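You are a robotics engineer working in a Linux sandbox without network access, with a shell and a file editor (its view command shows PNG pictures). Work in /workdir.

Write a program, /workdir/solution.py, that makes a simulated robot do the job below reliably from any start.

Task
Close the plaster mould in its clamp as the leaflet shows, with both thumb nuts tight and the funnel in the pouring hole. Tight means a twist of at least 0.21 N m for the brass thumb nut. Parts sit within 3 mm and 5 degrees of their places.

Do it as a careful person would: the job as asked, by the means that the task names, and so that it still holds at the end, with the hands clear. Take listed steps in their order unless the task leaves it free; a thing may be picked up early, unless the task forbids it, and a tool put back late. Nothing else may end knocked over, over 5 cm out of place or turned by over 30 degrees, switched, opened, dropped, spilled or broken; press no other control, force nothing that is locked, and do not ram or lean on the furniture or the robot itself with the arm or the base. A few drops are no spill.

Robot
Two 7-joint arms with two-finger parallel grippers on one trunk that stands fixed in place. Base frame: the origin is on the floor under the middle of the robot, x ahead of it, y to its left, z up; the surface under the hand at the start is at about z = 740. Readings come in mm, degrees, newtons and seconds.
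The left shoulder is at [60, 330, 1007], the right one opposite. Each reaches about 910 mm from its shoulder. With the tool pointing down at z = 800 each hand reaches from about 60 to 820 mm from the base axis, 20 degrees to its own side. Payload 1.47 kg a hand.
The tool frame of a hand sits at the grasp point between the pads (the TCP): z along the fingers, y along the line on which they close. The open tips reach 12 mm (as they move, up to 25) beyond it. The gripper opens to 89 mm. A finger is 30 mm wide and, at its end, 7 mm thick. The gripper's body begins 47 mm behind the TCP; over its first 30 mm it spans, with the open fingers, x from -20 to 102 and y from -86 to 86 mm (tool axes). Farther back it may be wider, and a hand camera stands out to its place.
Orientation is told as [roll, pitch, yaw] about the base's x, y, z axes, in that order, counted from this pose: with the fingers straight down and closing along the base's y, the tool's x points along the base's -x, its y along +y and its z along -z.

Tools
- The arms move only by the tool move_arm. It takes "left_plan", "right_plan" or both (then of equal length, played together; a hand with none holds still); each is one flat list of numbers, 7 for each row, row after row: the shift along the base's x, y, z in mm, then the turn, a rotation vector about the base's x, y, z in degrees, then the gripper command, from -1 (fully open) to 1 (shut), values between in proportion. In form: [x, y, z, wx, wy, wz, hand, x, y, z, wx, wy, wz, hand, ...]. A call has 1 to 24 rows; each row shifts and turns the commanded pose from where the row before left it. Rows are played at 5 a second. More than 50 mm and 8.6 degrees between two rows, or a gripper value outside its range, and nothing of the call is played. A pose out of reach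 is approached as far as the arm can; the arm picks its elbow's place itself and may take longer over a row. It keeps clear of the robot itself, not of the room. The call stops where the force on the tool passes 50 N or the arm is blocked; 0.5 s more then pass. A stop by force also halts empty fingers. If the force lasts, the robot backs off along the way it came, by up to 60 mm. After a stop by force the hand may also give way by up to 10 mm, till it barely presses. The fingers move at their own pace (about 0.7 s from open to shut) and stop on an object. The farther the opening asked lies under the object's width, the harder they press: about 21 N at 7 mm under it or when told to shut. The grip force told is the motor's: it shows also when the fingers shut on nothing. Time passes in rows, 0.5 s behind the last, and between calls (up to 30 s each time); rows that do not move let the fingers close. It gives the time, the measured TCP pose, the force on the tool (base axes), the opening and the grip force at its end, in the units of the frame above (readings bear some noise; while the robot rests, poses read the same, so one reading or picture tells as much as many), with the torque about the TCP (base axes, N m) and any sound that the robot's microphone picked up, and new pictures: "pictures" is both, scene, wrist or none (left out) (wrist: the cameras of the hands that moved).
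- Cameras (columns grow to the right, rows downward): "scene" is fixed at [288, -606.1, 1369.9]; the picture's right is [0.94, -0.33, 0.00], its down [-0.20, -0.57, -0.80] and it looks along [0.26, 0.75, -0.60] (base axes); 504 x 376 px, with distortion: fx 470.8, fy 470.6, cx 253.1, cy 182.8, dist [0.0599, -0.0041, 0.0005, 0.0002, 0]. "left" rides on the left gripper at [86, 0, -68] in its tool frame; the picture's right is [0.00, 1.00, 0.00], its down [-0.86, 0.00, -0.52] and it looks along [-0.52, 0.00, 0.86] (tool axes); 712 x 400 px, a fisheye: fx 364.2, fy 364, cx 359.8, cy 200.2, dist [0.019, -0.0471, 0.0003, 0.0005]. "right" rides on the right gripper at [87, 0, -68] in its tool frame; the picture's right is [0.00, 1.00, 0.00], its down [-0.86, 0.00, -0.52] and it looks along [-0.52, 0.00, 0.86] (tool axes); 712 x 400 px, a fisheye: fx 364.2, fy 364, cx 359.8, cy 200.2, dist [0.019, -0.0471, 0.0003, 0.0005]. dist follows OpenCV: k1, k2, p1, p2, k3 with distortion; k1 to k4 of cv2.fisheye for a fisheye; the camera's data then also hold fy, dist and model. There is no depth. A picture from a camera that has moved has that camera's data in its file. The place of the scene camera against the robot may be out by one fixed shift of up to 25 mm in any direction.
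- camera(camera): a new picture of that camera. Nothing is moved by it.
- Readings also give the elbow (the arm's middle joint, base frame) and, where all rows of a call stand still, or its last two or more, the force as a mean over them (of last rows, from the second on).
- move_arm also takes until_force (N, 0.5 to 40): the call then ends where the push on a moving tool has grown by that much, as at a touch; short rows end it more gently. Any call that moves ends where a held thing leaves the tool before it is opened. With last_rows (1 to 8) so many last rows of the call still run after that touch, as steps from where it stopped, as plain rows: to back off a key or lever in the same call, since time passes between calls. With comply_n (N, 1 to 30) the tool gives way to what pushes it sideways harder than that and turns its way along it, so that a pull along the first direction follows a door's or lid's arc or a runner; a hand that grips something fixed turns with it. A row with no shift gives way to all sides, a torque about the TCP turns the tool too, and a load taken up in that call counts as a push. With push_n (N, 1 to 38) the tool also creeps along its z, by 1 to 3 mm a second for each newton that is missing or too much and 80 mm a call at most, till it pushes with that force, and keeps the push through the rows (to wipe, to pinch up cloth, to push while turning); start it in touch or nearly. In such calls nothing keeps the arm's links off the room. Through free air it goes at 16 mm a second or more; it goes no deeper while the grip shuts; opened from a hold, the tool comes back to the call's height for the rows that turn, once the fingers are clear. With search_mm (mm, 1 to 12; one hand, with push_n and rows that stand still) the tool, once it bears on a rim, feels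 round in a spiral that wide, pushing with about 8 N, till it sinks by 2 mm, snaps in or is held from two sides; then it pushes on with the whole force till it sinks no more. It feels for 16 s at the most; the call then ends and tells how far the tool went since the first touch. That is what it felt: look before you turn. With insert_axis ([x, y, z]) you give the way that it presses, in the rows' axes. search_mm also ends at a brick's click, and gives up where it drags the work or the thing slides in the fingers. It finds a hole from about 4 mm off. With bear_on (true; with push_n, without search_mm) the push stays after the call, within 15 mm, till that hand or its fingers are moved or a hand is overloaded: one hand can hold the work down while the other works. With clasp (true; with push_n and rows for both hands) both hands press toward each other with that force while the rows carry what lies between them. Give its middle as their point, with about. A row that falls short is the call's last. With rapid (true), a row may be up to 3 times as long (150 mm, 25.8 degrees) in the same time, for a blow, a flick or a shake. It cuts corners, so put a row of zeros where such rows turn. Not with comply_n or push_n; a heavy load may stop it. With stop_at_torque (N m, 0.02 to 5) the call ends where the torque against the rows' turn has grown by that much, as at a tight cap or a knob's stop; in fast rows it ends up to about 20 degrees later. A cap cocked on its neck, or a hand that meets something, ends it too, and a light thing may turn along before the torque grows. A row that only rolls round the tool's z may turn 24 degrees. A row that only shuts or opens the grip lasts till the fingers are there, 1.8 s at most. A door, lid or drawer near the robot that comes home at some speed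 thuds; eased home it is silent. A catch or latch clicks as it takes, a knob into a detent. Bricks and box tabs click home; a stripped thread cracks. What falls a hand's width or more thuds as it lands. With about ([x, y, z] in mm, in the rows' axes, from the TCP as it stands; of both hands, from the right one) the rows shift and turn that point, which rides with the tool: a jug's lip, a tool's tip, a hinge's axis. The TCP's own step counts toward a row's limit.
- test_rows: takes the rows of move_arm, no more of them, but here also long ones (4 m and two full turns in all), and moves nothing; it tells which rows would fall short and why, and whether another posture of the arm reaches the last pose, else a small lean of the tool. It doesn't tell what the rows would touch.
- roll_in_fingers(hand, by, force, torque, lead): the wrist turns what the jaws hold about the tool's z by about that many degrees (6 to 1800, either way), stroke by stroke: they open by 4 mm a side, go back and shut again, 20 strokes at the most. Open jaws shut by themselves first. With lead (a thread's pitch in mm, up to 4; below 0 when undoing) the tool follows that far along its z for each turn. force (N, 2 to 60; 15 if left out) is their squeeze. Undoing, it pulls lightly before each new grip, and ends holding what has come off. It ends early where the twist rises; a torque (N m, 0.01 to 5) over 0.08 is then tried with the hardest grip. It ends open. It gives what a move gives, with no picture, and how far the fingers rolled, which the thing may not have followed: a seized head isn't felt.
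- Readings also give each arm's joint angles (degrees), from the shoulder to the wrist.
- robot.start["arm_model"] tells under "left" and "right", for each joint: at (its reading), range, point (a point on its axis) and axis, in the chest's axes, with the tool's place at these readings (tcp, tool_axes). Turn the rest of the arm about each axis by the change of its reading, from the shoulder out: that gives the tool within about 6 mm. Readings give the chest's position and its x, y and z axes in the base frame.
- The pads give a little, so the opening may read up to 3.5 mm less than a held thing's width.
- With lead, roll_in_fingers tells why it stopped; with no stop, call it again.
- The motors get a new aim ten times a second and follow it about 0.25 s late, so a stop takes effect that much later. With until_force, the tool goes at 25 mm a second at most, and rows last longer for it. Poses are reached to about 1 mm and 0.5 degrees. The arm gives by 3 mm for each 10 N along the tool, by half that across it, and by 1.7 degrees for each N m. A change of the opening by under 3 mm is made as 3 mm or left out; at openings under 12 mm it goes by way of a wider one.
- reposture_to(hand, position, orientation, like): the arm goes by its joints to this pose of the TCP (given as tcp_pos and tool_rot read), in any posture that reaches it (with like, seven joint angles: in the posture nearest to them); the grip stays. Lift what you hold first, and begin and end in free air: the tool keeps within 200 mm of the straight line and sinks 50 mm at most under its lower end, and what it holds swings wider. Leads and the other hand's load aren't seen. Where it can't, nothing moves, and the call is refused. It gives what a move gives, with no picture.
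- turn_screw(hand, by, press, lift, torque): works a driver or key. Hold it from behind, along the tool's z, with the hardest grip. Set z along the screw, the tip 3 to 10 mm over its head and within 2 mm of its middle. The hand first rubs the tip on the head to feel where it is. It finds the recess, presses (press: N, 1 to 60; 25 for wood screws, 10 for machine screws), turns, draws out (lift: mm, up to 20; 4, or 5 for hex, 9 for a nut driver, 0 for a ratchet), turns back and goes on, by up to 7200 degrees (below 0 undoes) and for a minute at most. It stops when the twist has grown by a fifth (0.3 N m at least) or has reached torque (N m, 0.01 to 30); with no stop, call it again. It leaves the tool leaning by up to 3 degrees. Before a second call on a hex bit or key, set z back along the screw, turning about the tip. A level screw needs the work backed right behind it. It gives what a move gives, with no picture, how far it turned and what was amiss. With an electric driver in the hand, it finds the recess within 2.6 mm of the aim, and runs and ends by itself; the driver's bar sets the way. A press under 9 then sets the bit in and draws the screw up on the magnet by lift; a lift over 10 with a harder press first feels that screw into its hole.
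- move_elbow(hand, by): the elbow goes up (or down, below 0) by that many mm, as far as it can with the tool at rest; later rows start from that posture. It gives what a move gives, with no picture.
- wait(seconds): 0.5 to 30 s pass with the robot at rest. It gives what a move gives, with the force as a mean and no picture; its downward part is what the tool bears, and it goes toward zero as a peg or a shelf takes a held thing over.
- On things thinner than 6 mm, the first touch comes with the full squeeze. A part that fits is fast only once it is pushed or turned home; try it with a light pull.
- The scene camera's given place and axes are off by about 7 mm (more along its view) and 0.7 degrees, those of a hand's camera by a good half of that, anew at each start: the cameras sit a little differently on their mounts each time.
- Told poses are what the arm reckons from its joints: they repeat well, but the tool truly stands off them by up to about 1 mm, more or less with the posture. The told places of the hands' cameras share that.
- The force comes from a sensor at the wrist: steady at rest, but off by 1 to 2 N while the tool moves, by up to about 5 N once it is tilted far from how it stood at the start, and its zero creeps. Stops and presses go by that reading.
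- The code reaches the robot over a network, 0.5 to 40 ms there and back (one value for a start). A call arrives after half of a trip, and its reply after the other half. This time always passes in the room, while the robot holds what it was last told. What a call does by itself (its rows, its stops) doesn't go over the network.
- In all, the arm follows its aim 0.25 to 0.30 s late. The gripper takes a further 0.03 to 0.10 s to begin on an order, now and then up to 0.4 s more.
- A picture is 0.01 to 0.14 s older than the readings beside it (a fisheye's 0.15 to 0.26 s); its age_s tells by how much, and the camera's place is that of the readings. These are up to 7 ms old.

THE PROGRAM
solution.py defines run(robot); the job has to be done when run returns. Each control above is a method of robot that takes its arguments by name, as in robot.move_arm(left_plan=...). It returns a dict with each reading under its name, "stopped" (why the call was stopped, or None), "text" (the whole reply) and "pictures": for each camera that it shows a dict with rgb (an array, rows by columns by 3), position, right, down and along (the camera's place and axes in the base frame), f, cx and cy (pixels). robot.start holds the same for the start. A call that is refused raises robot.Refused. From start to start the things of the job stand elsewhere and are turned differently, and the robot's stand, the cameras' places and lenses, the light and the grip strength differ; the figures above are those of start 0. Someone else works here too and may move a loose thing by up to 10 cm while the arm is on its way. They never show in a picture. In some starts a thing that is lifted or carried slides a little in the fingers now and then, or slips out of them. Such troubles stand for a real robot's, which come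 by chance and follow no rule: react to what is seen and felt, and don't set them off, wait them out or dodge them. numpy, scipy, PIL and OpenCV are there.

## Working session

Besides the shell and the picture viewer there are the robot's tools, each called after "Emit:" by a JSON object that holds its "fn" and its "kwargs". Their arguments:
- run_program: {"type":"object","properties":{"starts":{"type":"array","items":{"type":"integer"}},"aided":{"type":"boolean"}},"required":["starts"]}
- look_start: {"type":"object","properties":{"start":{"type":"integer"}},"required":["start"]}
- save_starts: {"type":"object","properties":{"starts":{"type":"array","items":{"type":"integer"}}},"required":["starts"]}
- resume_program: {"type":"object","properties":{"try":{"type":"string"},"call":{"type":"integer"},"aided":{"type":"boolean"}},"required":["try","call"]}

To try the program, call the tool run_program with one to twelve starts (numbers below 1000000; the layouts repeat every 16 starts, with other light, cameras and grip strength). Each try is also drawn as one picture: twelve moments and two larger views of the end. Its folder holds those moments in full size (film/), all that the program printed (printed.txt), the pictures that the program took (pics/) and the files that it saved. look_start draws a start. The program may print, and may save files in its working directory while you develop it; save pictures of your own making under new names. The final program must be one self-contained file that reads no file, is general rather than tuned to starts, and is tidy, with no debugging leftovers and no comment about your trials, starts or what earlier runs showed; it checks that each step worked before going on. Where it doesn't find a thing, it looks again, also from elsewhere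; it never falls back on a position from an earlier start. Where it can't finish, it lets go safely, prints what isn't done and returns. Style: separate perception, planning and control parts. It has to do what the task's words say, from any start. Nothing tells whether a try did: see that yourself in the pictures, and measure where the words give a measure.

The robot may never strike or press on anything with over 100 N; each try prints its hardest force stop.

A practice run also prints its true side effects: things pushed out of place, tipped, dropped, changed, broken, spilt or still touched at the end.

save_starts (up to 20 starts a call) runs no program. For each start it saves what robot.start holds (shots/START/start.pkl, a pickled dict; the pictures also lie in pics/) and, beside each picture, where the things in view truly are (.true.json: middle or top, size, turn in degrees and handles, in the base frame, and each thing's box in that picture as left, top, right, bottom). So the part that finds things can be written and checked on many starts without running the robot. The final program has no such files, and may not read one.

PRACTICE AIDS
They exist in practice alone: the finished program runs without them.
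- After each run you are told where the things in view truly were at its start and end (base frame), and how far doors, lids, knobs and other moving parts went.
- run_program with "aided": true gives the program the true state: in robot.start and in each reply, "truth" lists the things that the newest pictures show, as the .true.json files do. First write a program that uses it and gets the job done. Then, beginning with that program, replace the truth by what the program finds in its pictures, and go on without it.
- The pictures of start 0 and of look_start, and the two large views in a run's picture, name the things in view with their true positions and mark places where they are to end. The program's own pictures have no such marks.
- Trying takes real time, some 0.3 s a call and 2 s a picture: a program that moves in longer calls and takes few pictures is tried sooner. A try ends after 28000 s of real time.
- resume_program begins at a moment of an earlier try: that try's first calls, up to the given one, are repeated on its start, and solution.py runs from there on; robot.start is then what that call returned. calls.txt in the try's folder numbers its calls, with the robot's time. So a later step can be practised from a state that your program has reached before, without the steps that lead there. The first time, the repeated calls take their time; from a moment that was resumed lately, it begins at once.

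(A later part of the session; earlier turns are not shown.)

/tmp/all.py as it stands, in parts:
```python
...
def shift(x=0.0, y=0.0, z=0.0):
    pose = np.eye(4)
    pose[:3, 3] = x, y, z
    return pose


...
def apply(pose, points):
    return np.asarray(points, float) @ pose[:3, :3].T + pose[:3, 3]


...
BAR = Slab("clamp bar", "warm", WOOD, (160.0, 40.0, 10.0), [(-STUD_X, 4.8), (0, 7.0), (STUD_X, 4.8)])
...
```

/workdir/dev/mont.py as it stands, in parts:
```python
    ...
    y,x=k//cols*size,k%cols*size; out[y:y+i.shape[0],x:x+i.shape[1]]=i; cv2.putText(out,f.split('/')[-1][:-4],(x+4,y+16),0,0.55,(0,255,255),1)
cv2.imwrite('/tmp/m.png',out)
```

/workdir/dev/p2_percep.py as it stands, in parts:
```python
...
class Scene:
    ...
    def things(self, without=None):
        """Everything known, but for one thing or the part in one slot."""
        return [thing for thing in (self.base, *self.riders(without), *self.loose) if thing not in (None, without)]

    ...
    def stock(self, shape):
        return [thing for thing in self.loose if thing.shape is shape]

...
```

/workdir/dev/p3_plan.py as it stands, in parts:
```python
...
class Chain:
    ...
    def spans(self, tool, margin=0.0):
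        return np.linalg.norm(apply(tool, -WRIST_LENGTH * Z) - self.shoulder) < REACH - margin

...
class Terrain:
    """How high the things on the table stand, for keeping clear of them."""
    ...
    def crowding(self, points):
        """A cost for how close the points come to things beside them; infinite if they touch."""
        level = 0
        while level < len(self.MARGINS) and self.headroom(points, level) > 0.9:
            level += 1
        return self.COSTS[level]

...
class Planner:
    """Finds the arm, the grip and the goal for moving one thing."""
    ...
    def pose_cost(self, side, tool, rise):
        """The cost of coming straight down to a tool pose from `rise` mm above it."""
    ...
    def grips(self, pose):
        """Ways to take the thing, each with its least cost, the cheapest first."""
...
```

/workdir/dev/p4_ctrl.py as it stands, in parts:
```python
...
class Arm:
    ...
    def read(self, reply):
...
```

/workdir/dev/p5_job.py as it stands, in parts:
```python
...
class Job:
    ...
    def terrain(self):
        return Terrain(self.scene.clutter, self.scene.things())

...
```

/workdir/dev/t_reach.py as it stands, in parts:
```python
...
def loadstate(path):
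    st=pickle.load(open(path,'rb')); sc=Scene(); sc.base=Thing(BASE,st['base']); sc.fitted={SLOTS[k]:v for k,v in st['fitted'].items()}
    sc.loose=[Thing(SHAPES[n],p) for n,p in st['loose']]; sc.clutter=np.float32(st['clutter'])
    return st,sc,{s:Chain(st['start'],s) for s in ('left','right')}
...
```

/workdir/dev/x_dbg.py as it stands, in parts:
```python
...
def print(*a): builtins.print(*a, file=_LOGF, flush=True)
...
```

```bash
cd /workdir/dev; cat p4_ctrl.py; cat x_dbg.py; cat mk.sh; cat t_reach.py
```

```text
# ======================================================================================
# Control
# ======================================================================================

FULLY_OPEN = 88.8
TOUCH_GIVE = 0.5
PRESS_FORCE = 8.0


class Trouble(Exception):
    """A step did not go as planned; the job may be taken up again after a new look."""


class Arm:
    """One arm with its gripper and camera. Heights are counted so that the table lies at TABLE."""

    def __init__(self, robot, side):
        self.robot, self.side = robot, side
        self.chain = Chain(robot.start, side)
        self.datum = np.zeros(3)
        self.calibrated = self.parked = False
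        self.load = None
        self.read(robot.start)
        self.aim = self.pose
        self.asked_opening = FULLY_OPEN
        self.camera = Camera(robot.start["pictures"][side], self.pose)
        self.camera.balance(robot.start["pictures"][side]["rgb"])

    def read(self, reply):
        self.reply = reply
        self.pose = shift(*self.datum) @ shift(*reply[self.side + "_tcp_pos"])
        self.pose[:3, :3] = Rotation.from_euler("xyz", reply[self.side + "_tool_rot"], degrees=True).as_matrix()
        self.pose = self.pose @ TOOL_DOWN
        self.joints = np.array(reply[self.side + "_joint angles"])
        self.force = np.array(reply[self.side + "_wrist_force"])
        self.moment = np.array(reply[self.side + "_moment"])
        self.opening = reply[self.side + "_width"]
        return reply["stopped"]

    def play(self, steps, **options):
        """Play rows of shift and turn; returns why the robot stopped early, or None."""
        command = float(np.clip(1 - 2 * self.asked_opening / FULLY_OPEN, -1, 1))
        for first in range(0, len(steps), 24):
            rows = steps[first:first + 24]
            plan = [value for step in rows for value in (*map(float, step), command)]
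            stopped = self.read(self.robot.move_arm(**{self.side + "_plan": plan}, **options))
            if stopped:
                self.aim = self.pose
                return stopped
            for step in rows:
                self.aim = moved(self.aim, step)
        return None

    def follow(self, poses, stride=40.0, **options):
        """Go through the poses, `stride` mm a row at most."""
        steps = []
        for start, goal in zip([self.aim, *poses], poses):
            step = offset(start, goal)
            count = int(max(np.linalg.norm(step[:3]) / stride, np.linalg.norm(step[3:]) / 8.0)) + 1
            steps += [step / count] * count
        return self.play(steps, **options)

    def go(self, *poses, stride=40.0):
        """Move through free air."""
        for path in (poses, poses[-1:]):
            stopped = self.follow(path, stride)
            if stopped:
                raise Trouble(f"the {self.side} arm was {stopped}")
            if np.linalg.norm(offset(self.pose, poses[-1])) < 3:
                return
            self.aim = self.pose
        raise Trouble(f"the {self.side} arm fell short of its pose")

    def feel(self, goal, force=3.0, stride=1.5):
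        """Creep toward a pose until the tool meets something; returns whether it did."""
        stopped = self.follow([goal], stride, until_force=force)
        if stopped and "as was asked" not in stopped:
            raise Trouble(f"the {self.side} arm was {stopped}")
        return bool(stopped)

    def settle(self, goal, across=0.45, tries=3):
        """Go to a pose by the readings, working off the error that the joints' friction leaves."""
        for attempt in range(tries):
            error = offset(self.pose, goal)
            if np.hypot(*error[:2]) < across and abs(error[2]) < 0.8 and np.linalg.norm(error[3:]) < 0.5:
                break
            self.aim = moved(goal, -error * (0.7 if attempt else 1.0))
            self.go(goal, stride=12.0)
        self.aim = goal

    def press(self, rows=14, **options):
        """Press the held part straight down."""
        stopped = self.play([np.zeros(6)] * rows, push_n=PRESS_FORCE, insert_axis=[0, 0, -1], **options)
        self.aim = self.pose
        if self.opening < 3:
            raise Trouble(f"the {self.side} arm was {stopped}")

    def seek(self):
        """Press down and feel round until the held part sinks into its place."""
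        self.press(2, search_mm=3)

    def screw(self, degrees, torque):
        """Turn what lies between the fingers clockwise; returns how far, and whether the torque was reached."""
        stopped = self.read(self.robot.roll_in_fingers(
            hand=self.side, by=float(np.clip(degrees, 6, 1800)), force=15, torque=torque, lead=THREAD_PITCH))
        self.aim, self.asked_opening, self.load = self.pose, self.opening, None
        return self.reply["fingers rolled"], "torque asked" in (stopped or "")

    def posture(self, pose):
        joints = self.chain.solve(pose)
        if joints is None:
            raise Trouble(f"a pose is out of the {self.side} arm's reach")
        return joints

    def glide(self, goal, skin, terrain):
        """Go to a pose on a line that keeps the given points on the tool over everything."""
        path = self.chain.sweep(self.aim, self.joints, goal, self.posture(goal))
        self.go(*[terrain.skirt(raised(pose, skin, CARRY_HEIGHT), skin) for pose in path[:-1]], goal)

    def travel(self, goal, terrain):
        """Go by the joints to a pose in free air, into the posture with the elbow up."""
        joints, skin = self.posture(goal), gripper_skin(30.0)
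        if any(terrain.headroom(apply(pose, skin)) < 25 for pose in self.chain.swing(self.joints, joints)):
            return self.glide(goal, skin, terrain)
        angles = Rotation.from_matrix((goal @ TOOL_DOWN)[:3, :3]).as_euler("xyz", degrees=True)
        try:
            stopped = self.read(self.robot.reposture_to(
                hand=self.side, position=(goal[:3, 3] - self.datum).tolist(),
                orientation=angles.tolist(), like=joints.tolist()))
        except self.robot.Refused:
            return self.glide(goal, skin, terrain)
        self.aim = self.pose if stopped else goal
        if stopped:
            raise Trouble(f"the {self.side} arm was {stopped}")

    def rise(self):
        high = self.chain.overhead(self.aim)
        if high[2, 3] > self.aim[2, 3] + 1:
            self.go(high)

    def transit(self, goal, opening, terrain):
        """Go up, over and down to a pose, with empty fingers."""
        self.rise()
        self.grip(opening)
        high = self.chain.overhead(goal)
        self.travel(high, terrain)
        if high[2, 3] > goal[2, 3] + 1:
            self.go(goal, stride=25.0)

    def holds(self, shape):
        return abs(self.opening - shape.width + 1) < 3.5

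    def grip(self, opening):
        if opening != self.asked_opening:
            self.asked_opening = opening
            self.play([np.zeros(6)])

    def shift_datum(self, by):
        self.datum += by
        self.read(self.reply)
        self.aim = shift(*by) @ self.aim

    def match_readings(self, views, tools):
        """Remove the fixed offset between the tool's readings and the camera's, from pictures at several yaws."""
        design = np.vstack([np.c_[np.eye(3)[:, :2], tool[:3, :3]] for tool in tools])
        gaps = np.concatenate([view.told[:3, 3] - tool[:3, 3] for view, tool in zip(views, tools)])
        numbers = np.linalg.lstsq(design, gaps, rcond=None)[0]
        self.shift_datum(np.r_[numbers[:2], 0.0])
        self.camera.mount[:3, 3] = numbers[2:]

    def rest(self):
        self.read(self.robot.wait(seconds=0.5))

    def look(self):
        self.rest()
        picture = self.robot.camera(camera=self.side)["pictures"][self.side]
        return View(self.camera, picture, self.opening, self.datum[2])

    def upright(self, x, y, z, yaw):
        """A pose with the fingers down; the yaw counts outward, which is the way the wrist can turn."""
        return shift(x, y, z) @ turn(Z, self.chain.outward * yaw) @ TOOL_DOWN

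    def mirrored(self, x, y, z, yaw):
        return self.upright(x, self.chain.outward * y, z, yaw)



import pickle, time, sys, builtins
_LOGF = open('log.txt', 'w')
def print(*a): builtins.print(*a, file=_LOGF, flush=True)
say = builtins.print
np.set_printoptions(precision=2, suppress=True, linewidth=170)
class Proxy:
    def __init__(self, robot): self._r = robot; self.n = 0; self.start = robot.start; self.Refused = robot.Refused
    def __getattr__(self, k):
        f = getattr(self._r, k)
        def g(**kw):
            self.n += 1
            return f(**kw)
        return g
ROBOT = [None]; QUIET = [False]; NPIC = [0]
def overlay(view, shape, pose, others, name):
    rel = inverse(view.pose) @ pose
    tr = trace_edges(view, shape, rel, 2, others)
    if not len(tr.points): return
    px = view.camera.project(apply(rel, tr.points)); ok = tr.found & (np.abs(tr.misses(view.camera, rel)) < 1.5)
    lo = np.maximum(px.min(0) - 40, 0).astype(int); hi = np.minimum(px.max(0) + 40, (712, 400)).astype(int)
    k = int(np.clip(700 / (hi - lo).max(), 1, 6))
    im = cv2.resize(np.uint8(np.clip(view.image[lo[1]:hi[1], lo[0]:hi[0], ::-1], 0, 255)), None, fx=k, fy=k, interpolation=cv2.INTER_CUBIC)
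    for p, o in zip(px, ok): cv2.circle(im, tuple(int(v) for v in ((p - lo + 0.5) * k - 0.5).round()), 1, (0, 255, 0) if o else (0, 0, 255), -1)
    cv2.imwrite(name, im)
_fit_pose = fit_pose
def fit_pose(shape, pose, views, slack, reaches=(8, 5, 3, 2, 2), others=(), axes=None, tolerance=1.0):
    fit = _fit_pose(shape, pose, views, slack, reaches, others, axes, tolerance)
    if tolerance != 1.8 and views and not QUIET[0]: record(shape, pose, views, fit, slack, reaches, others, axes)
    return fit
def record(shape, pose, views, fit, slack, reaches, others, axes):
    if True:
        NPIC[0] += 1; name = f'f{NPIC[0]:03d}_{shape.name.split()[0 if "half" in shape.name else -1]}'
        A = np.eye(4) if axes is None else axes
        mid = shift(z=shape.height / 2); d = offset(inverse(A) @ pose @ mid, inverse(A) @ fit.pose @ mid)
        print(f'   [{ROBOT[0].n}] {name} {"hand" if axes is not None else "rest"} d={d} s={fit.support:.2f} n={fit.count}')
        overlay(views[0], shape, fit.pose, others, name + '.png')
        v = views[0]
        pickle.dump(dict(shape=shape.name, pose=pose, fit=fit.pose, slack=slack, reaches=reaches, axes=axes, others=[(o.shape.name, o.pose) for o in others],
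                         view=dict(told=v.told, rgb=np.uint8((v.image / v.camera.gains).round()), opening=v.opening), cam=dict(v.camera.__dict__)), open(name + '.pkl', 'wb'))
SHAPES = {s.name: s for s in (BASE, BLUE, PINK, BAR, HOLDER, PIN, NUT, FUNNEL)}
SLOTS = [s for st in STEPS for s in st]
def save_state(job, extra=None):
    sc = job.scene
    st = dict(start={k: v for k, v in ROBOT[0].start.items() if k != 'truth'}, n=ROBOT[0].n, active=job.active and job.active.side, extra=extra, tight=job.tight, mishaps=sc.mishaps,
              arms={s: dict(datum=a.datum, aim=a.aim, asked=a.asked_opening, load=a.load and (a.load.shape.name, a.load.pose), cam=dict(a.camera.__dict__)) for s, a in job.arms.items()},
              base=sc.base.pose, fitted={SLOTS.index(k): v for k, v in sc.fitted.items()}, loose=[(t.shape.name, t.pose) for t in sc.loose], clutter=np.float16(sc.clutter))
    pickle.dump(st, open(f'state{ROBOT[0].n}.pkl', 'wb')); print('STATE', ROBOT[0].n)
def load_state(robot, path):
    st = pickle.load(open(path, 'rb')); now = robot.start; robot.start = st['start']; robot.n = st['n']
    job = Job(robot); sc = job.scene
    for s, a in job.arms.items():
        d = st['arms'][s]; a.datum = d['datum']; a.aim = d['aim']; a.asked_opening = d['asked']; a.camera.__dict__.update(d['cam']); a.calibrated = True; a.load = d.get('load') and Thing(SHAPES[d['load'][0]], d['load'][1])
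    for a in job.arms.values(): a.rest()
    job.active = job.arms[st['active']]
    for a in job.arms.values(): a.parked = a is not job.active
    sc.base = Thing(BASE, st['base']); sc.fitted = {SLOTS[k]: v for k, v in st['fitted'].items()}
    sc.loose = [Thing(SHAPES[n], p) for n, p in st['loose']]; sc.clutter = np.float32(st['clutter'])
    job.tight = st.get('tight', False); sc.mishaps = st.get('mishaps', [])
    return job, st['extra']
_settle = Arm.settle
def settle(self, goal, *a, **kw):
    log = []; play = self.play
    def p(steps, **o):
        r = play(steps, **o); e = offset(goal, self.pose); log.append('(%.1f %.1f %.1f %.1f)' % (*e[:3], np.linalg.norm(e[3:]))); return r
    self.play = p
    try: _settle(self, goal, *a, **kw)
    finally: del self.play
    print('   settle', ''.join(log))
Arm.settle = settle

LOG = []
def note(*a):
    line = ' '.join(str(x) for x in a); LOG.append(line); print(f'[{ROBOT[0].n}]', line)
def wrap(cls, name, before=None, after=None):
    f = getattr(cls, name)
    def g(self, *a, **k):
        if before: before(self, *a, **k)
        r = f(self, *a, **k)
        if after: after(self, r, *a, **k)
        return r
    setattr(cls, name, g)
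tilt_of = lambda tool: angle_between(tool[:3, 2], -Z)
short = lambda shape: shape.name.split()[0 if 'half' in shape.name else -1]
_plan_step = plan_step
def plan_step(chains, scene, slots):
    t = time.process_time(); m = _plan_step(chains, scene, slots); t = time.process_time() - t
    if m: note(f'{short(m.thing.shape)}:{m.side[0]}' + (f' c{m.cost:.0f}' if m.cost > 2 else '') + (f' t{tilt_of(m.pick):.0f}/{tilt_of(m.goal.pose @ m.grip):.0f}' if tilt_of(m.pick) > 1 else '') + ('' if m.goal.slot else f' STAGE{m.goal.pose[:2,3].round()} up{m.goal.pose[2,2]:.1f}') + (f' {t:.0f}s' if t > 5 else ''))
    return m
def dump_views(views, name):
    pickle.dump([dict(told=v.told, rgb=np.uint8((v.image / v.camera.gains).round()), opening=v.opening, cam=dict(v.camera.__dict__)) for v in views], open(name, 'wb'))
def after_update(self, r, survey):
    note('survey', r, 'missing', sorted(set(short(s.shape) for s in self.vacancies() if sum(t.shape is s.shape for t in self.loose) < sum(o.shape is s.shape for o in self.vacancies()))))
    for t in self.loose: print('      ', t.shape.name, t.middle().round(1), f'yaw {heading(t.pose):.0f} up {t.pose[2,2]:.2f}')
def before_update(self, survey):
    dump_views(survey.views, f'survey{ROBOT[0].n}.pkl')
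    pickle.dump(dict(base=self.base.pose, fitted={SLOTS.index(k): v for k, v in self.fitted.items()}), open(f'before{ROBOT[0].n}.pkl', 'wb'))
wrap(Scene, 'update', before_update, after_update)
wrap(Job, 'survey', None, lambda self, r, *a: save_state(self))
wrap(Job, 'leave', None, lambda self, r, *a: save_state(self))
wrap(Job, 'set_down', None, lambda self, r, *a: save_state(self))
wrap(Arm, 'press', lambda self, *a, **k: setattr(self, 'z1', self.pose), lambda self, r, *a, **k: print('   press', offset(self.z1, self.pose), self.force, self.reply['stopped']))
wrap(Arm, 'seek', lambda self: setattr(self, 'z0', self.pose), lambda self, r: note('seek', offset(self.z0, self.pose)[:3].round(1)))
wrap(Arm, 'screw', None, lambda self, r, d, t: (note(f'screw {r[0]:.0f}{"T" if r[1] else ""}' + (f' ({self.reply["stopped"]})' if self.reply["stopped"] and not r[1] else ''))))
wrap(Arm, 'feel', None, lambda self, r, goal, *a, **k: print(f'   feel {r}', offset(goal, self.pose), self.force))
_fit_held = fit_held
def fit_held(load, view, others=()):
    QUIET[0] = True; fit = _fit_held(load, view, others); QUIET[0] = False
    record(load.shape.held(view.opening), view.tool @ load.pose, [view], Fit(view.tool @ fit.pose, fit.support, fit.count), 'held', (), others, view.tool)
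    mid = shift(z=load.shape.height / 2); d = offset(load.pose @ mid, fit.pose @ mid)
    if np.linalg.norm(d) > 1.2: note('slid', d.round(1), f's{fit.support:.2f}')
    return fit
_init = Trouble.__init__
def trouble_init(self, *a): _init(self, *a); note('!!', *a)
Trouble.__init__ = trouble_init
def summary():
    say(' | '.join(LOG))
_run = run
def run(robot):
    ROBOT[0] = Proxy(robot)
    try: _run(ROBOT[0])
    finally: summary()
#!/bin/bash
cd /workdir/dev; cat p0_head.py p1_parts.py p2_percep.py p3_plan.py p4_ctrl.py p5_job.py "$@" > ../solution.py; python3 -m py_compile ../solution.py && wc -l ../solution.py
exec(open('tlib.py').read())
SLOTS=[s for st in STEPS for s in st]
def loadstate(path):
    st=pickle.load(open(path,'rb')); sc=Scene(); sc.base=Thing(BASE,st['base']); sc.fitted={SLOTS[k]:v for k,v in st['fitted'].items()}
    sc.loose=[Thing(SHAPES[n],p) for n,p in st['loose']]; sc.clutter=np.float32(st['clutter'])
    return st,sc,{s:Chain(st['start'],s) for s in ('left','right')}
if __name__=='__main__':
    st,sc,ch=loadstate('../runs/023_start112/state602.pkl'); print(st['grips'], sc.base.pose[:3,3], heading(sc.base.pose))
    for k,(side,yaw) in st['grips'].items():
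        t=plan_nut_grip(sc,SLOTS[k],yaw); c=ch[side]
        for p in (t,shift(z=40)@t,c.overhead(shift(z=40)@t)): print(k,side,p[:3,3],np.linalg.norm(apply(p,-WRIST_LENGTH*Z)-c.shoulder).round(1),c.solve(p))
    st,sc,ch=loadstate('../runs/023_start101/state300.pkl')
    m=plan_step(ch,sc,[SLOTS[4]]); c=ch[m.side]
    for p in (m.pick,shift(z=80)@m.pick,c.overhead(shift(z=80)@m.pick)): print(m.side,p[:3,3],np.linalg.norm(apply(p,-WRIST_LENGTH*Z)-c.shoulder).round(1),c.solve(p))
    print(c.limits.T)
```

```bash
cd /workdir/dev; cat p5_job.py
```

```text
# Poses of the left hand as (x, y, z, yaw); the right hand's are their mirror images.
PARK = (380, 330, 1080, 40)
OVERVIEWS = [(480, 30, 1010, 10), (400, 70, 1060, 10), (570, 90, 990, 10)]
SURVEY_POSES = [(660, 80, 930, 5), (520, 80, 930, 5), (370, 70, 930, 5),
                (370, 250, 930, 15), (520, 310, 930, 20), (690, 280, 930, 20)]
SURVEY_SHIFTS = [(0, 0, 0, 0), (-30, 40, 15, 15), (10, -30, 20, 30)]

TIGHT_TORQUE = 0.30
PATIENCE = 8  # setbacks in a row before the job is given up
MOVES_PER_STEP = 10


class Job:
    """Works through the leaflet's steps with both arms, one at a time."""

    def __init__(self, robot):
        self.arms = {side: Arm(robot, side) for side in ("left", "right")}
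        self.chains = {side: arm.chain for side, arm in self.arms.items()}
        self.scene = Scene()
        self.active = self.arms["left"]
        self.setbacks = (Trouble, robot.Refused)
        self.tight = False

    # ---- Getting about

    def terrain(self):
        return Terrain(self.scene.clutter, self.scene.things())

    def reach(self, arm, goal, opening=FULLY_OPEN):
        """Bring an empty hand to a pose, with the other arm parked."""
        self.park(*(other for other in self.arms.values() if other is not arm))
        self.active, arm.parked = arm, False
        arm.transit(goal, opening, self.terrain())

    def park(self, arm):
        if not arm.parked:
            arm.transit(arm.mirrored(*PARK), FULLY_OPEN, self.terrain())
            arm.parked = True

    def visit(self, slot):
        """Bring an open hand over a slot; returns the arm and its grip in the slot's frame."""
        plan = plan_visit(self.chains, self.scene, slot)
        if plan is None:
            raise Trouble(f"the place of the {slot.shape.name} is out of reach")
        arm, grip = self.arms[plan[0]], plan[1]
        tool = shift(z=HOVER + self.scene.height(slot)) @ self.scene.base.pose @ slot.pose @ grip
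        self.reach(arm, tool, slot.shape.width + FINGER_ROOM)
        return arm, grip

    # ---- Looking around

    def spot_base(self, arm):
        for overview in OVERVIEWS:
            self.reach(arm, arm.mirrored(*overview))
            base = Survey([arm.look()]).find(BASE)
            if base:
                return base
        raise Trouble("the clamp's base is nowhere to be seen")

    def touch_plate(self, arm, base):
        """Learn the height of the base's plate with shut fingers; returns a view of them just over it."""
        spot = base.pose[:3, 3] + 15 * unit((arm.chain.shoulder - base.pose[:3, 3]) * (1, 1, 0))
        yaw = 10 + (arm.chain.outward * heading(base.pose) - 10) % 180
        touch = arm.upright(*spot[:2], TABLE + BASE.height + tip_reach(0), yaw)
        if arm.chain.solve(shift(z=70) @ touch) is None:
            return None
        self.reach(arm, shift(z=70) @ touch, 0)
        if arm.feel(shift(z=10) @ touch, 4.0, 5.0) or not arm.feel(shift(z=-8) @ touch, 2.5, 1.0):
            raise Trouble("the base's plate is not where it was seen")
        arm.rest()
        arm.shift_datum((touch[2, 3] - TOUCH_GIVE - arm.pose[2, 3]) * Z)
        arm.go(shift(z=3) @ touch)
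        return arm.look()

    def calibrate_arm(self, arm):
        """Find the table's height by touch, and the camera's true mount from pictures of the base."""
        base = self.spot_base(arm)
        fingers = self.touch_plate(arm, base)
        toward = (arm.chain.shoulder - base.pose[:3, 3]) * (1, 1, 0)
        spot = base.pose[:3, 3] + unit(toward) * max(0, np.linalg.norm(toward) - 660)
        views, tools = [], []
        for height, yaw in ((880, 170), (880, 90), (880, 10), (980, 10)):
            self.reach(arm, arm.upright(*spot[:2], height, yaw))
            views.append(arm.look())
            tools.append(arm.pose)
        arm.match_readings(views, tools)
        fit = calibrate(arm.camera, views, base)
        if not fit.good(0.85):
            raise Trouble(f"the {arm.side} camera could not be calibrated")
        if fingers:
            if np.linalg.norm((fingers.tool - fit.pose)[:2, 3]) > 30:
                raise Trouble("the fingers missed the middle of the base's plate")
            centre_on_fingers(fingers)
        self.scene.base = Thing(BASE, fit.pose)
        arm.calibrated = True

    def survey(self, attempt):
        """Picture the whole table with both hands, from other places each time, and find everything anew."""
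        views = []
        for arm in sorted(self.arms.values(), key=lambda arm: arm is not self.active):
            if not arm.calibrated:
                self.calibrate_arm(arm)
            for pose in OVERVIEWS[:1] + SURVEY_POSES:
                self.reach(arm, arm.mirrored(*np.add(pose, SURVEY_SHIFTS[attempt % len(SURVEY_SHIFTS)])))
                views.append(arm.look())
        if not self.scene.update(Survey(views)):
            raise Trouble("the clamp's base is nowhere to be seen")

    def inspect(self, arm, slot):
        """See from two heights whether the slot under the open hand has its part."""
        views = [arm.look()]
        arm.rise()
        return self.scene.review(slot, [*views, arm.look()])

    # ---- Moving one part

    def close_in(self, arm, move):
        """Bring open fingers around the move's thing; returns False if it lies so far off that it needs a new plan."""
        thing, shape = move.thing, move.thing.shape
        thing.pose, in_part = move.pose, inverse(move.pose) @ move.pick
        others = self.scene.things(thing)
        self.reach(arm, shift(z=CARRY_HEIGHT - TABLE) @ move.pick, shape.width + FINGER_ROOM)
        above = arm.look()
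        fit = refind(thing, above, others)
        if not fit.good(least_support(shape)):
            raise Trouble(f"the {shape.name} is not where it was")
        thing.pose = fit.pose
        if np.linalg.norm(offset(move.pose, fit.pose)) > 7:
            return False
        arm.settle(shift(z=HOVER) @ thing.pose @ in_part, 0.8, 2)
        if arm.feel(shift(z=0.7) @ thing.pose @ in_part, 4.0, 4.0):
            raise Trouble(f"a finger met something beside the {shape.name}")
        close = arm.look()
        options = dict(reaches=(7, 5, 3, 2, 2), others=others, tolerance=1.5)
        if not fit_resting(thing, [close], 1.5, **options).good(least_support(shape)):
            raise Trouble(f"the {shape.name} is not between the fingers")
        thing.pose = fit_resting(thing, [close, above], 1.5, **options).pose
        arm.settle(thing.pose @ in_part, 0.6, 2)
        return True

    def grasp(self, arm, move):
        """Shut the fingers, which centres the thing between them, and see how it then lies in the tool."""
        thing, shape = move.thing, move.thing.shape
        others = self.scene.things(thing)
        arm.grip(0)
        view = arm.look()
        if not arm.holds(shape):
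            arm.grip(shape.width + FINGER_ROOM)
            raise Trouble(f"the fingers did not close on the {shape.name}")
        held = placed(inverse(move.grip), apply(inverse(view.tool), thing.pose[:3, 3]) * (1, 0, 1))
        fit = fit_pose(shape.held(arm.opening), view.tool @ held, [view], (1, 0.2, 0.1, 0.3, 0.3, 0.5),
                       (5, 3, 2, 2), others, level_frame(view.tool), 1.5)
        arm.load = Thing(shape, inverse(view.tool) @ fit.pose if fit.good(least_support(shape)) else held)
        self.scene.loose.remove(thing)

    def carry(self, arm, goal):
        """Lift the held part and bring it over its goal."""
        shape, held = arm.load.shape, arm.load.pose
        skin = np.vstack([gripper_skin(shape.width), apply(held, part_skin(shape))])
        arm.go(raised(arm.aim, skin, CARRY_HEIGHT), stride=15.0)
        arm.glide(raised(shift(z=25) @ goal @ inverse(held), skin, CARRY_HEIGHT), skin, self.terrain())

    def check_load(self, arm, view):
        """Follow how the held part lies in the fingers; returns whether it was seen there."""
        if not arm.holds(arm.load.shape):
            raise Trouble(f"the {arm.load.shape.name} has slipped")
        fit = fit_held(arm.load, view, self.scene.things())
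        if fit.good(0.35):
            arm.load.pose = fit.pose
        return fit.good(0.35)

    def aim_at(self, arm, slot):
        """Look at the held part and at its seat; returns the tool's pose with the part seated."""
        view = arm.look()
        if not self.check_load(arm, view):
            raise Trouble(f"the {slot.shape.name} is not seen between the fingers")
        part = Thing(slot.shape, view.tool @ arm.load.pose)
        if not self.scene.refit([view], slot.guide, [part]):
            raise Trouble("the clamp is not where it was")
        return aligned(slot.shape, self.scene.seat(slot), part.pose) @ inverse(arm.load.pose)

    def lower_into(self, arm, slot):
        """Bring the held part down into its slot by sight, and by feel if it catches."""
        if arm.feel(shift(z=slot.entry + 8) @ self.aim_at(arm, slot), 5.0, 5.0):
            raise Trouble(f"something is in the way of the {slot.shape.name}")
        tool = self.aim_at(arm, slot)
        home, allowance = shift(z=slot.start) @ tool, min(0.7 * (slot.entry - slot.start), 3.5)
        arm.settle(shift(z=slot.entry + 3) @ tool)
        arm.feel(shift(z=-3) @ home, 4.0, 1.2)
        arm.press()
        if offset(home, arm.pose)[2] > min(allowance, 2.5):
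            arm.seek()
        miss = offset(home, arm.pose)
        if miss[2] > allowance or np.hypot(*miss[:2]) > slot.shape.width / 2:
            raise Trouble(f"the {slot.shape.name} does not go into its place")

    @staticmethod
    def release(arm, shape):
        arm.grip(shape.width + FINGER_ROOM)
        arm.load = None
        arm.go(shift(z=HOVER) @ arm.aim, stride=10.0)

    def leave(self, arm, slot):
        """Let go of a part in its slot, and see that it sits there."""
        self.release(arm, slot.shape)
        if not self.inspect(arm, slot):
            raise Trouble(f"the {slot.shape.name} does not sit in its place")

    def let_down(self, arm):
        """Lower the held part until it rests on something, and let go."""
        lowest = apply(arm.aim, gripper_skin(arm.load.shape.width))[:, 2].min()
        arm.feel(shift(z=TABLE - lowest) @ arm.aim, 3.0, 1.0)
        self.release(arm, arm.load.shape)

    def set_down(self, arm, goal):
        """Put the held part on the table."""
        shape = arm.load.shape
        self.check_load(arm, arm.look())
        arm.feel(shift(z=8) @ goal @ inverse(arm.load.pose), 4.0, 4.0)
        self.let_down(arm)
        self.scene.loose.append(Thing(shape, goal))

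    def perform(self, move):
        arm, slot = self.arms[move.side], move.goal.slot
        if not self.close_in(arm, move):
            return
        self.grasp(arm, move)
        self.carry(arm, move.goal.pose)
        if slot:
            self.lower_into(arm, slot)
            self.run_down(arm, slot.start)
            self.leave(arm, slot)
        else:
            self.set_down(arm, move.goal.pose)

    # ---- The nuts

    @staticmethod
    def run_down(arm, height):
        """Spin a nut down until it just meets the bar, which then stays level while the other one goes on."""
        while height > 0.4:
            rolled, tight = arm.screw((height - 0.2) / THREAD_PITCH * 360, TIGHT_TORQUE)
            if tight or rolled < 6:
                return
            height -= rolled / 360 * THREAD_PITCH

    def straddle(self, slot):
        """Bring open fingers around a nut on its stud; returns the arm."""
        arm, grip = self.visit(slot)
        if not self.scene.review(slot, [arm.look()]):
            raise Trouble("a nut is not on its stud")
        tool = shift(z=self.scene.height(slot) + 0.5) @ self.scene.base.pose @ slot.pose @ grip
        arm.settle(shift(z=18) @ tool, 0.8, 2)
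        if arm.feel(tool, 4.0, 3.0):
            raise Trouble("a finger met something beside a nut")
        arm.settle(tool)
        return arm

    def tighten(self, slots):
        """Tighten the nuts in turn, until one holds the torque without turning after the other was tightened."""
        for slot in slots:
            if self.scene.height(slot) > 2.0:
                arm = self.straddle(slot)
                self.run_down(arm, self.scene.height(slot))
                self.leave(arm, slot)
        other_tight = False
        for slot in itertools.islice(itertools.cycle(slots), 8):
            arm = self.straddle(slot)
            rolled, tight = arm.screw(720, TIGHT_TORQUE)
            self.leave(arm, slot)
            tight = tight and self.scene.height(slot) < 2.5
            if tight and other_tight and rolled < 20:
                self.tight = True
                return
            other_tight = tight
        raise Trouble("the nuts do not get tight")

    # ---- The whole job

    def do_step(self, step):
        """Fill one step's slots. If parts are missing from the table, they may be in their slots already."""
        shape = step[0].shape
        if len(self.scene.stock(shape)) < len(self.scene.vacancies(step)):
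            for slot in self.scene.vacancies(step):
                self.inspect(self.visit(slot)[0], slot)
        for _ in range(MOVES_PER_STEP):
            if not self.scene.vacancies(step):
                return
            move = plan_step(self.chains, self.scene, self.scene.vacancies(step))
            if move is None:
                raise Trouble(f"no {shape.name} is seen within reach")
            self.perform(move)
        raise Trouble(f"the {shape.name} does not get to its place")

    def empty_hand(self):
        """After a setback, put a part that is still held on the table, or else down where it is, and lift the hand."""
        arm = self.active
        arm.rest()
        if arm.load and arm.opening > 3:
            goal = plan_set_down(self.chains, self.scene, arm.side, arm.load, arm.pose @ arm.load.pose)
            if goal is not None:
                with contextlib.suppress(*self.setbacks):
                    self.carry(arm, goal)
                    self.set_down(arm, goal)
        if arm.load and arm.opening > 3:
            self.let_down(arm)
        arm.load = None
        arm.rise()

    def work(self):
        """Do the job, with a new look at the table after each setback."""
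        progress, last_progress = 0, 0
        for attempt in itertools.count():
            try:
                self.empty_hand()
                self.survey(attempt)
                for step in STEPS:
                    self.do_step(step)
                    if step[0].shape is NUT and not self.tight:
                        self.tighten(step[::-1])
                return
            except self.setbacks as setback:
                print(f"Setback: {setback}.")
                self.scene.mishaps.append(self.active.pose)
            if len(self.scene.fitted) > progress:
                progress, last_progress = len(self.scene.fitted), attempt
            if attempt - last_progress >= PATIENCE:
                return

    def finish(self):
        """Take the hands away and tell how far the job got."""
        try:
            self.empty_hand()
            self.park(self.active)
        except self.setbacks as setback:
            print(f"The hands could not be taken away: {setback}.")
        undone = [f"a {slot.shape.name} is not in its place" for slot in self.scene.vacancies()]
        undone += [] if self.tight else ["the nuts are not tight"]
        print("Not done: " + "; ".join(undone) + "." if undone else "The mould is closed, clamped and has its funnel.")


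def run(robot):
    job = Job(robot)
    job.work()
    job.finish()
```

```bash
cd /workdir/dev; cat tlib.py | head -60; ls ../runs/025_start124 | grep -v '^f[0-9]' ; grep -v '^   ' ../runs/025_start124/log.txt | head -80; grep -A8 survey ../runs/025_start124/log.txt | tail -30
```

```text
import sys,time,pickle,json,re
src=''.join(open(f'/workdir/dev/{n}.py').read() for n in ('p0_head','p1_parts','p2_percep','p3_plan')); exec(compile(src,'all','exec'))
open('/tmp/all.py','w').write(src)
np.set_printoptions(precision=2,suppress=True,linewidth=170)
def truth(s):
    out={}
    for c in ['scene','right','left']:
        for t in json.load(open(f'/workdir/shots/{s}/pics/000_{c}.true.json'))['things']: out[(t['name'],tuple(t['centre']))]=t
    return list(out.values())
def mkcam(d):
    c=Camera.__new__(Camera); c.__dict__.update(d); return c
def mkview(c,d):
    v=View.__new__(View); v.camera=c; v.opening=d['opening']; v.told=d['told']; v.image=np.float32(d['rgb'])*c.gains; return v
def load(s):
    d=pickle.load(open(f'/workdir/surveys/{s}.pkl','rb')); out={}
    for side in d:
        c=mkcam(d[side]['cam'])
        out[side]=dict(cam=c,cal=[mkview(c,x) for x in d[side]['cal']],sur=[mkview(c,x) for x in d[side]['sur']],base=d[side]['base'])
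    return out
KEY={'clamp base':'clamp base','blue half':'blue','pink half':'pink','clamp bar':'clamp bar','pin holder':'pin holder','guide pin':'guide pin','thumb nut':'thumb nut','funnel':'funnel'}
SHAPES = {s.name: s for s in (BASE, BLUE, PINK, BAR, HOLDER, PIN, NUT, FUNNEL)}
def loadfit(path):
    d=pickle.load(open(path,'rb')); d['v']=mkview(mkcam(d['cam']),d['view']); d['shape']=SHAPES[d['shape']]; d['others']=[Thing(SHAPES[n],p) for n,p in d['others']]; return d
def overlay(view, shape, pose, others, name=None, size=700):
    rel = inverse(view.pose) @ pose
    tr = trace_edges(view, shape, rel, 2, others)
    px = view.camera.project(apply(rel, tr.points)); ok = tr.found & (np.abs(tr.misses(view.camera, rel)) < 1.5)
    lo = np.maximum(px.min(0) - 40, 0).astype(int); hi = np.minimum(px.max(0) + 40, (712, 400)).astype(int)
    k = int(np.clip(size / (hi - lo).max(), 1, 6))
    im = cv2.resize(np.uint8(np.clip(view.image[lo[1]:hi[1], lo[0]:hi[0], ::-1], 0, 255)), None, fx=k, fy=k, interpolation=cv2.INTER_CUBIC)
    for p, o in zip(px, ok): cv2.circle(im, tuple(int(v) for v in ((p - lo + 0.5) * k - 0.5).round()), 1, (0, 255, 0) if o else (0, 0, 255), -1)
    if name: cv2.imwrite(name, im)
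    return im
before109.pkl
before215.pkl
before364.pkl
before408.pkl
before452.pkl
before496.pkl
before540.pkl
before584.pkl
before628.pkl
before672.pkl
calls.txt
film
film.png
log.txt
pics
printed.txt
solution.py
state109.pkl
state145.pkl
state170.pkl
state215.pkl
state249.pkl
state278.pkl
state311.pkl
state364.pkl
state408.pkl
state452.pkl
state496.pkl
state540.pkl
state584.pkl
state628.pkl
state672.pkl
survey109.pkl
survey215.pkl
survey364.pkl
survey408.pkl
survey452.pkl
survey496.pkl
survey540.pkl
survey584.pkl
survey628.pkl
survey672.pkl
[109] survey True missing []
STATE 109
[109] blue:l
STATE 145
[145] pin:l
[161] !! the guide pin is not seen between the fingers
Setback: the guide pin is not seen between the fingers.
STATE 170
[215] survey True missing []
STATE 215
[215] pin:l
STATE 249
[249] pin:l
STATE 278
[278] pink:r
STATE 311
[311] bar:r
[318] !! a finger met something beside the clamp bar
Setback: a finger met something beside the clamp bar.
[364] survey True missing []
STATE 364
[364] !! no clamp bar is seen within reach
Setback: no clamp bar is seen within reach.
[408] survey True missing []
STATE 408
[408] !! no clamp bar is seen within reach
Setback: no clamp bar is seen within reach.
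[452] survey True missing []
STATE 452
[452] !! no clamp bar is seen within reach
Setback: no clamp bar is seen within reach.
[496] survey True missing []
STATE 496
[496] !! no clamp bar is seen within reach
Setback: no clamp bar is seen within reach.
[540] survey True missing []
STATE 540
[540] !! no clamp bar is seen within reach
Setback: no clamp bar is seen within reach.
[584] survey True missing []
STATE 584
[584] !! no clamp bar is seen within reach
Setback: no clamp bar is seen within reach.
[628] survey True missing []
STATE 628
[628] !! no clamp bar is seen within reach
Setback: no clamp bar is seen within reach.
[672] survey True missing []
STATE 672
[672] !! no clamp bar is seen within reach
Setback: no clamp bar is seen within reach.
Not done: a clamp bar is not in its place; a thumb nut is not in its place; a thumb nut is not in its place; a funnel is not in its place; the nuts are not tight.
--
[584] survey True missing []
       clamp bar [ 730.5 -159.7  745. ] yaw 90 up 1.00
       pin holder [633.9 205.6 750.5] yaw 90 up 1.00
       funnel [706.5  89.7 760.5] yaw 0 up 1.00
       thumb nut [389.6 -86.4 747.5] yaw 0 up 1.00
       thumb nut [631.7  -5.4 747.5] yaw 0 up 1.00
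STATE 584
[584] !! no clamp bar is seen within reach
Setback: no clamp bar is seen within reach.
--
[628] survey True missing []
       clamp bar [ 730.2 -159.8  745. ] yaw 91 up 1.00
       pin holder [634.1 205.2 750.5] yaw 90 up 1.00
       funnel [706.6  90.  760.5] yaw 0 up 1.00
       thumb nut [631.9  -5.4 747.5] yaw 0 up 1.00
       thumb nut [389.2 -86.3 747.5] yaw 0 up 1.00
STATE 628
[628] !! no clamp bar is seen within reach
Setback: no clamp bar is seen within reach.
--
[672] survey True missing []
       clamp bar [ 730.4 -159.8  745. ] yaw 90 up 1.00
       pin holder [634.  205.  750.5] yaw 90 up 1.00
       funnel [706.4  89.7 760.5] yaw 0 up 1.00
       thumb nut [631.6  -5.4 747.5] yaw 0 up 1.00
       thumb nut [389.6 -86.5 747.5] yaw 0 up 1.00
STATE 672
[672] !! no clamp bar is seen within reach
Setback: no clamp bar is seen within reach.
```

```bash
cd /workdir/dev; cat > t_124.py <<'E'
__name__='x'
exec(open('t_reach.py').read())
st,sc,ch=loadstate('../runs/025_start124/state364.pkl')
T=Terrain(sc.clutter,sc.things())
im=np.uint8(np.clip(T.heights*3,0,255)); im=cv2.applyColorMap(im,cv2.COLORMAP_JET)[::-1,::-1]
cv2.imwrite('/tmp/m.png',cv2.resize(im,None,fx=1.5,fy=1.5))
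bar=sc.stock(BAR)[0]; print(bar.pose, sc.base.pose)
P=Planner(ch,sc,bar)
for least,same,pick,grip in P.grips(bar.pose):
    c=[P.pose_cost(s,pick,80) for s in ch]
    cr=P.terrain.crowding(apply(pick,P.skin))
    if least<12: print(round(least,1),pick[:3,3].round(),pick[:3,0].round(2),pick[:3,2].round(2),cr,c,[ch[s].spans(shift(z=80)@pick) for s in ch])
E
python3 t_124.py | head -70
```

```text
[[  -0.01   -1.      0.    730.21]
 [   1.     -0.01    0.   -159.75]
 [   0.      0.      1.    740.  ]
 [   0.      0.      0.      1.  ]] [[  0.99  -0.16   0.   500.61]
 [  0.16   0.99   0.    15.97]
 [ -0.    -0.     1.   740.14]
 [  0.     0.     0.     1.  ]]
0.0 [ 730. -160.  767.] [ 0.01 -1.    0.  ] [ 0.  0. -1.] inf [inf, inf] [np.False_, np.True_]
0.0 [ 730. -160.  767.] [-0.01  1.    0.  ] [ 0.  0. -1.] inf [inf, inf] [np.False_, np.True_]
1.4 [ 730. -159.  769.] [ 0.01 -0.98  0.17] [ 0.   -0.17 -0.98] inf [inf, inf] [np.False_, np.True_]
1.4 [ 730. -160.  769.] [ 0.01 -0.98 -0.17] [-0.    0.17 -0.98] inf [inf, inf] [np.False_, np.True_]
1.4 [ 730. -160.  769.] [-0.01  0.98  0.17] [-0.    0.17 -0.98] inf [inf, inf] [np.False_, np.True_]
1.4 [ 730. -159.  769.] [-0.01  0.98 -0.17] [ 0.   -0.17 -0.98] inf [inf, inf] [np.False_, np.True_]
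2.9 [ 730. -161.  770.] [ 0.01 -0.94  0.34] [ 0.   -0.34 -0.94] inf [inf, inf] [np.False_, np.True_]
2.9 [ 730. -159.  770.] [ 0.01 -0.94 -0.34] [-0.    0.34 -0.94] inf [inf, inf] [np.False_, np.True_]
2.9 [ 730. -159.  770.] [-0.01  0.94  0.34] [-0.    0.34 -0.94] inf [inf, inf] [np.False_, np.True_]
2.9 [ 730. -161.  770.] [-0.01  0.94 -0.34] [ 0.   -0.34 -0.94] inf [inf, inf] [np.False_, np.True_]
3.6 [ 730. -142.  767.] [ 0.01 -1.    0.  ] [ 0.  0. -1.] inf [inf, inf] [np.False_, np.True_]
3.6 [ 730. -178.  767.] [ 0.01 -1.    0.  ] [ 0.  0. -1.] inf [inf, inf] [np.False_, np.True_]
3.6 [ 730. -178.  767.] [-0.01  1.    0.  ] [ 0.  0. -1.] inf [inf, inf] [np.False_, np.True_]
3.6 [ 730. -142.  767.] [-0.01  1.    0.  ] [ 0.  0. -1.] inf [inf, inf] [np.False_, np.True_]
4.0 [ 732. -160.  769.] [ 0.01 -1.    0.  ] [-0.07 -0.   -1.  ] inf [inf, inf] [np.False_, np.True_]
4.0 [ 729. -160.  769.] [ 0.01 -1.    0.  ] [ 0.07  0.   -1.  ] inf [inf, inf] [np.False_, np.True_]
4.0 [ 729. -160.  769.] [-0.01  1.    0.  ] [ 0.07  0.   -1.  ] inf [inf, inf] [np.False_, np.True_]
4.0 [ 732. -160.  769.] [-0.01  1.    0.  ] [-0.07 -0.   -1.  ] inf [inf, inf] [np.False_, np.True_]
4.3 [ 730. -158.  771.] [ 0.01 -0.87  0.5 ] [ 0.   -0.5  -0.87] inf [inf, inf] [np.False_, np.False_]
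4.3 [ 730. -161.  771.] [ 0.01 -0.87 -0.5 ] [-0.    0.5  -0.87] inf [inf, inf] [np.False_, np.True_]
4.3 [ 730. -161.  771.] [-0.01  0.87  0.5 ] [-0.    0.5  -0.87] inf [inf, inf] [np.False_, np.True_]
4.3 [ 730. -158.  771.] [-0.01  0.87 -0.5 ] [ 0.   -0.5  -0.87] inf [inf, inf] [np.False_, np.False_]
5.0 [ 730. -141.  769.] [ 0.01 -0.98  0.17] [ 0.   -0.17 -0.98] inf [inf, inf] [np.False_, np.True_]
5.0 [ 730. -177.  769.] [ 0.01 -0.98  0.17] [ 0.   -0.17 -0.98] inf [inf, inf] [np.False_, np.True_]
5.0 [ 730. -142.  769.] [ 0.01 -0.98 -0.17] [-0.    0.17 -0.98] inf [inf, inf] [np.False_, np.True_]
5.0 [ 730. -178.  769.] [ 0.01 -0.98 -0.17] [-0.    0.17 -0.98] inf [inf, inf] [np.False_, np.True_]
5.0 [ 730. -178.  769.] [-0.01  0.98  0.17] [-0.    0.17 -0.98] inf [inf, inf] [np.False_, np.True_]
5.0 [ 730. -142.  769.] [-0.01  0.98  0.17] [-0.    0.17 -0.98] inf [inf, inf] [np.False_, np.True_]
5.0 [ 730. -177.  769.] [-0.01  0.98 -0.17] [ 0.   -0.17 -0.98] inf [inf, inf] [np.False_, np.True_]
5.0 [ 730. -141.  769.] [-0.01  0.98 -0.17] [ 0.   -0.17 -0.98] inf [inf, inf] [np.False_, np.True_]
5.4 [ 732. -159.  771.] [ 0.02 -0.98  0.17] [-0.07 -0.17 -0.98] inf [inf, inf] [np.False_, np.False_]
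5.4 [ 728. -159.  771.] [-0.   -0.98  0.17] [ 0.07 -0.17 -0.98] inf [inf, inf] [np.False_, np.True_]
5.4 [ 732. -160.  771.] [-0.   -0.98 -0.17] [-0.07  0.17 -0.98] inf [inf, inf] [np.False_, np.True_]
5.4 [ 728. -160.  771.] [ 0.02 -0.98 -0.17] [ 0.07  0.17 -0.98] inf [inf, inf] [np.False_, np.True_]
5.4 [ 728. -160.  771.] [-0.02  0.98  0.17] [ 0.07  0.17 -0.98] inf [inf, inf] [np.False_, np.True_]
5.4 [ 732. -160.  771.] [0.   0.98 0.17] [-0.07  0.17 -0.98] inf [inf, inf] [np.False_, np.True_]
5.4 [ 728. -159.  771.] [ 0.    0.98 -0.17] [ 0.07 -0.17 -0.98] inf [inf, inf] [np.False_, np.True_]
5.4 [ 732. -159.  771.] [-0.02  0.98 -0.17] [-0.07 -0.17 -0.98] inf [inf, inf] [np.False_, np.False_]
6.4 [ 730. -153.  770.] [ 0.01 -0.71  0.71] [ 0.01 -0.71 -0.71] inf [inf, inf] [np.False_, np.False_]
6.4 [ 730. -167.  770.] [ 0.01 -0.71 -0.71] [-0.01  0.71 -0.71] inf [inf, inf] [np.False_, np.True_]
6.4 [ 730. -167.  770.] [-0.01  0.71  0.71] [-0.01  0.71 -0.71] inf [inf, inf] [np.False_, np.True_]
6.4 [ 730. -153.  770.] [-0.01  0.71 -0.71] [ 0.01 -0.71 -0.71] inf [inf, inf] [np.False_, np.False_]
6.5 [ 730. -143.  770.] [ 0.01 -0.94  0.34] [ 0.   -0.34 -0.94] inf [inf, inf] [np.False_, np.False_]
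6.5 [ 730. -179.  770.] [ 0.01 -0.94  0.34] [ 0.   -0.34 -0.94] inf [inf, inf] [np.False_, np.True_]
6.5 [ 730. -141.  770.] [ 0.01 -0.94 -0.34] [-0.    0.34 -0.94] inf [inf, inf] [np.False_, np.True_]
6.5 [ 730. -177.  770.] [ 0.01 -0.94 -0.34] [-0.    0.34 -0.94] inf [inf, inf] [np.False_, np.True_]
6.5 [ 730. -177.  770.] [-0.01  0.94  0.34] [-0.    0.34 -0.94] inf [inf, inf] [np.False_, np.True_]
6.5 [ 730. -141.  770.] [-0.01  0.94  0.34] [-0.    0.34 -0.94] inf [inf, inf] [np.False_, np.True_]
6.5 [ 730. -179.  770.] [-0.01  0.94 -0.34] [ 0.   -0.34 -0.94] inf [inf, inf] [np.False_, np.True_]
6.5 [ 730. -143.  770.] [-0.01  0.94 -0.34] [ 0.   -0.34 -0.94] inf [inf, inf] [np.False_, np.False_]
6.9 [ 732. -161.  772.] [ 0.03 -0.94  0.34] [-0.06 -0.34 -0.94] inf [inf, inf] [np.False_, np.False_]
6.9 [ 728. -161.  772.] [-0.02 -0.94  0.34] [ 0.07 -0.34 -0.94] inf [inf, inf] [np.False_, np.True_]
6.9 [ 732. -159.  772.] [-0.02 -0.94 -0.34] [-0.07  0.34 -0.94] inf [inf, inf] [np.False_, np.True_]
6.9 [ 728. -159.  772.] [ 0.03 -0.94 -0.34] [ 0.06  0.34 -0.94] inf [inf, inf] [np.False_, np.True_]
6.9 [ 728. -159.  772.] [-0.03  0.94  0.34] [ 0.06  0.34 -0.94] inf [inf, inf] [np.False_, np.True_]
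6.9 [ 732. -159.  772.] [0.02 0.94 0.34] [-0.07  0.34 -0.94] inf [inf, inf] [np.False_, np.True_]
6.9 [ 728. -161.  772.] [ 0.02  0.94 -0.34] [ 0.07 -0.34 -0.94] inf [inf, inf] [np.False_, np.True_]
6.9 [ 732. -161.  772.] [-0.03  0.94 -0.34] [-0.06 -0.34 -0.94] inf [inf, inf] [np.False_, np.False_]
7.6 [ 732. -142.  769.] [ 0.01 -1.    0.  ] [-0.07 -0.   -1.  ] inf [inf, inf] [np.False_, np.True_]
7.6 [ 728. -142.  769.] [ 0.01 -1.    0.  ] [ 0.07  0.   -1.  ] inf [inf, inf] [np.False_, np.True_]
7.6 [ 732. -178.  769.] [ 0.01 -1.    0.  ] [-0.07 -0.   -1.  ] inf [inf, inf] [np.False_, np.True_]
7.6 [ 729. -178.  769.] [ 0.01 -1.    0.  ] [ 0.07  0.   -1.  ] inf [inf, inf] [np.False_, np.True_]
7.6 [ 729. -178.  769.] [-0.01  1.    0.  ] [ 0.07  0.   -1.  ] inf [inf, inf] [np.False_, np.True_]
```

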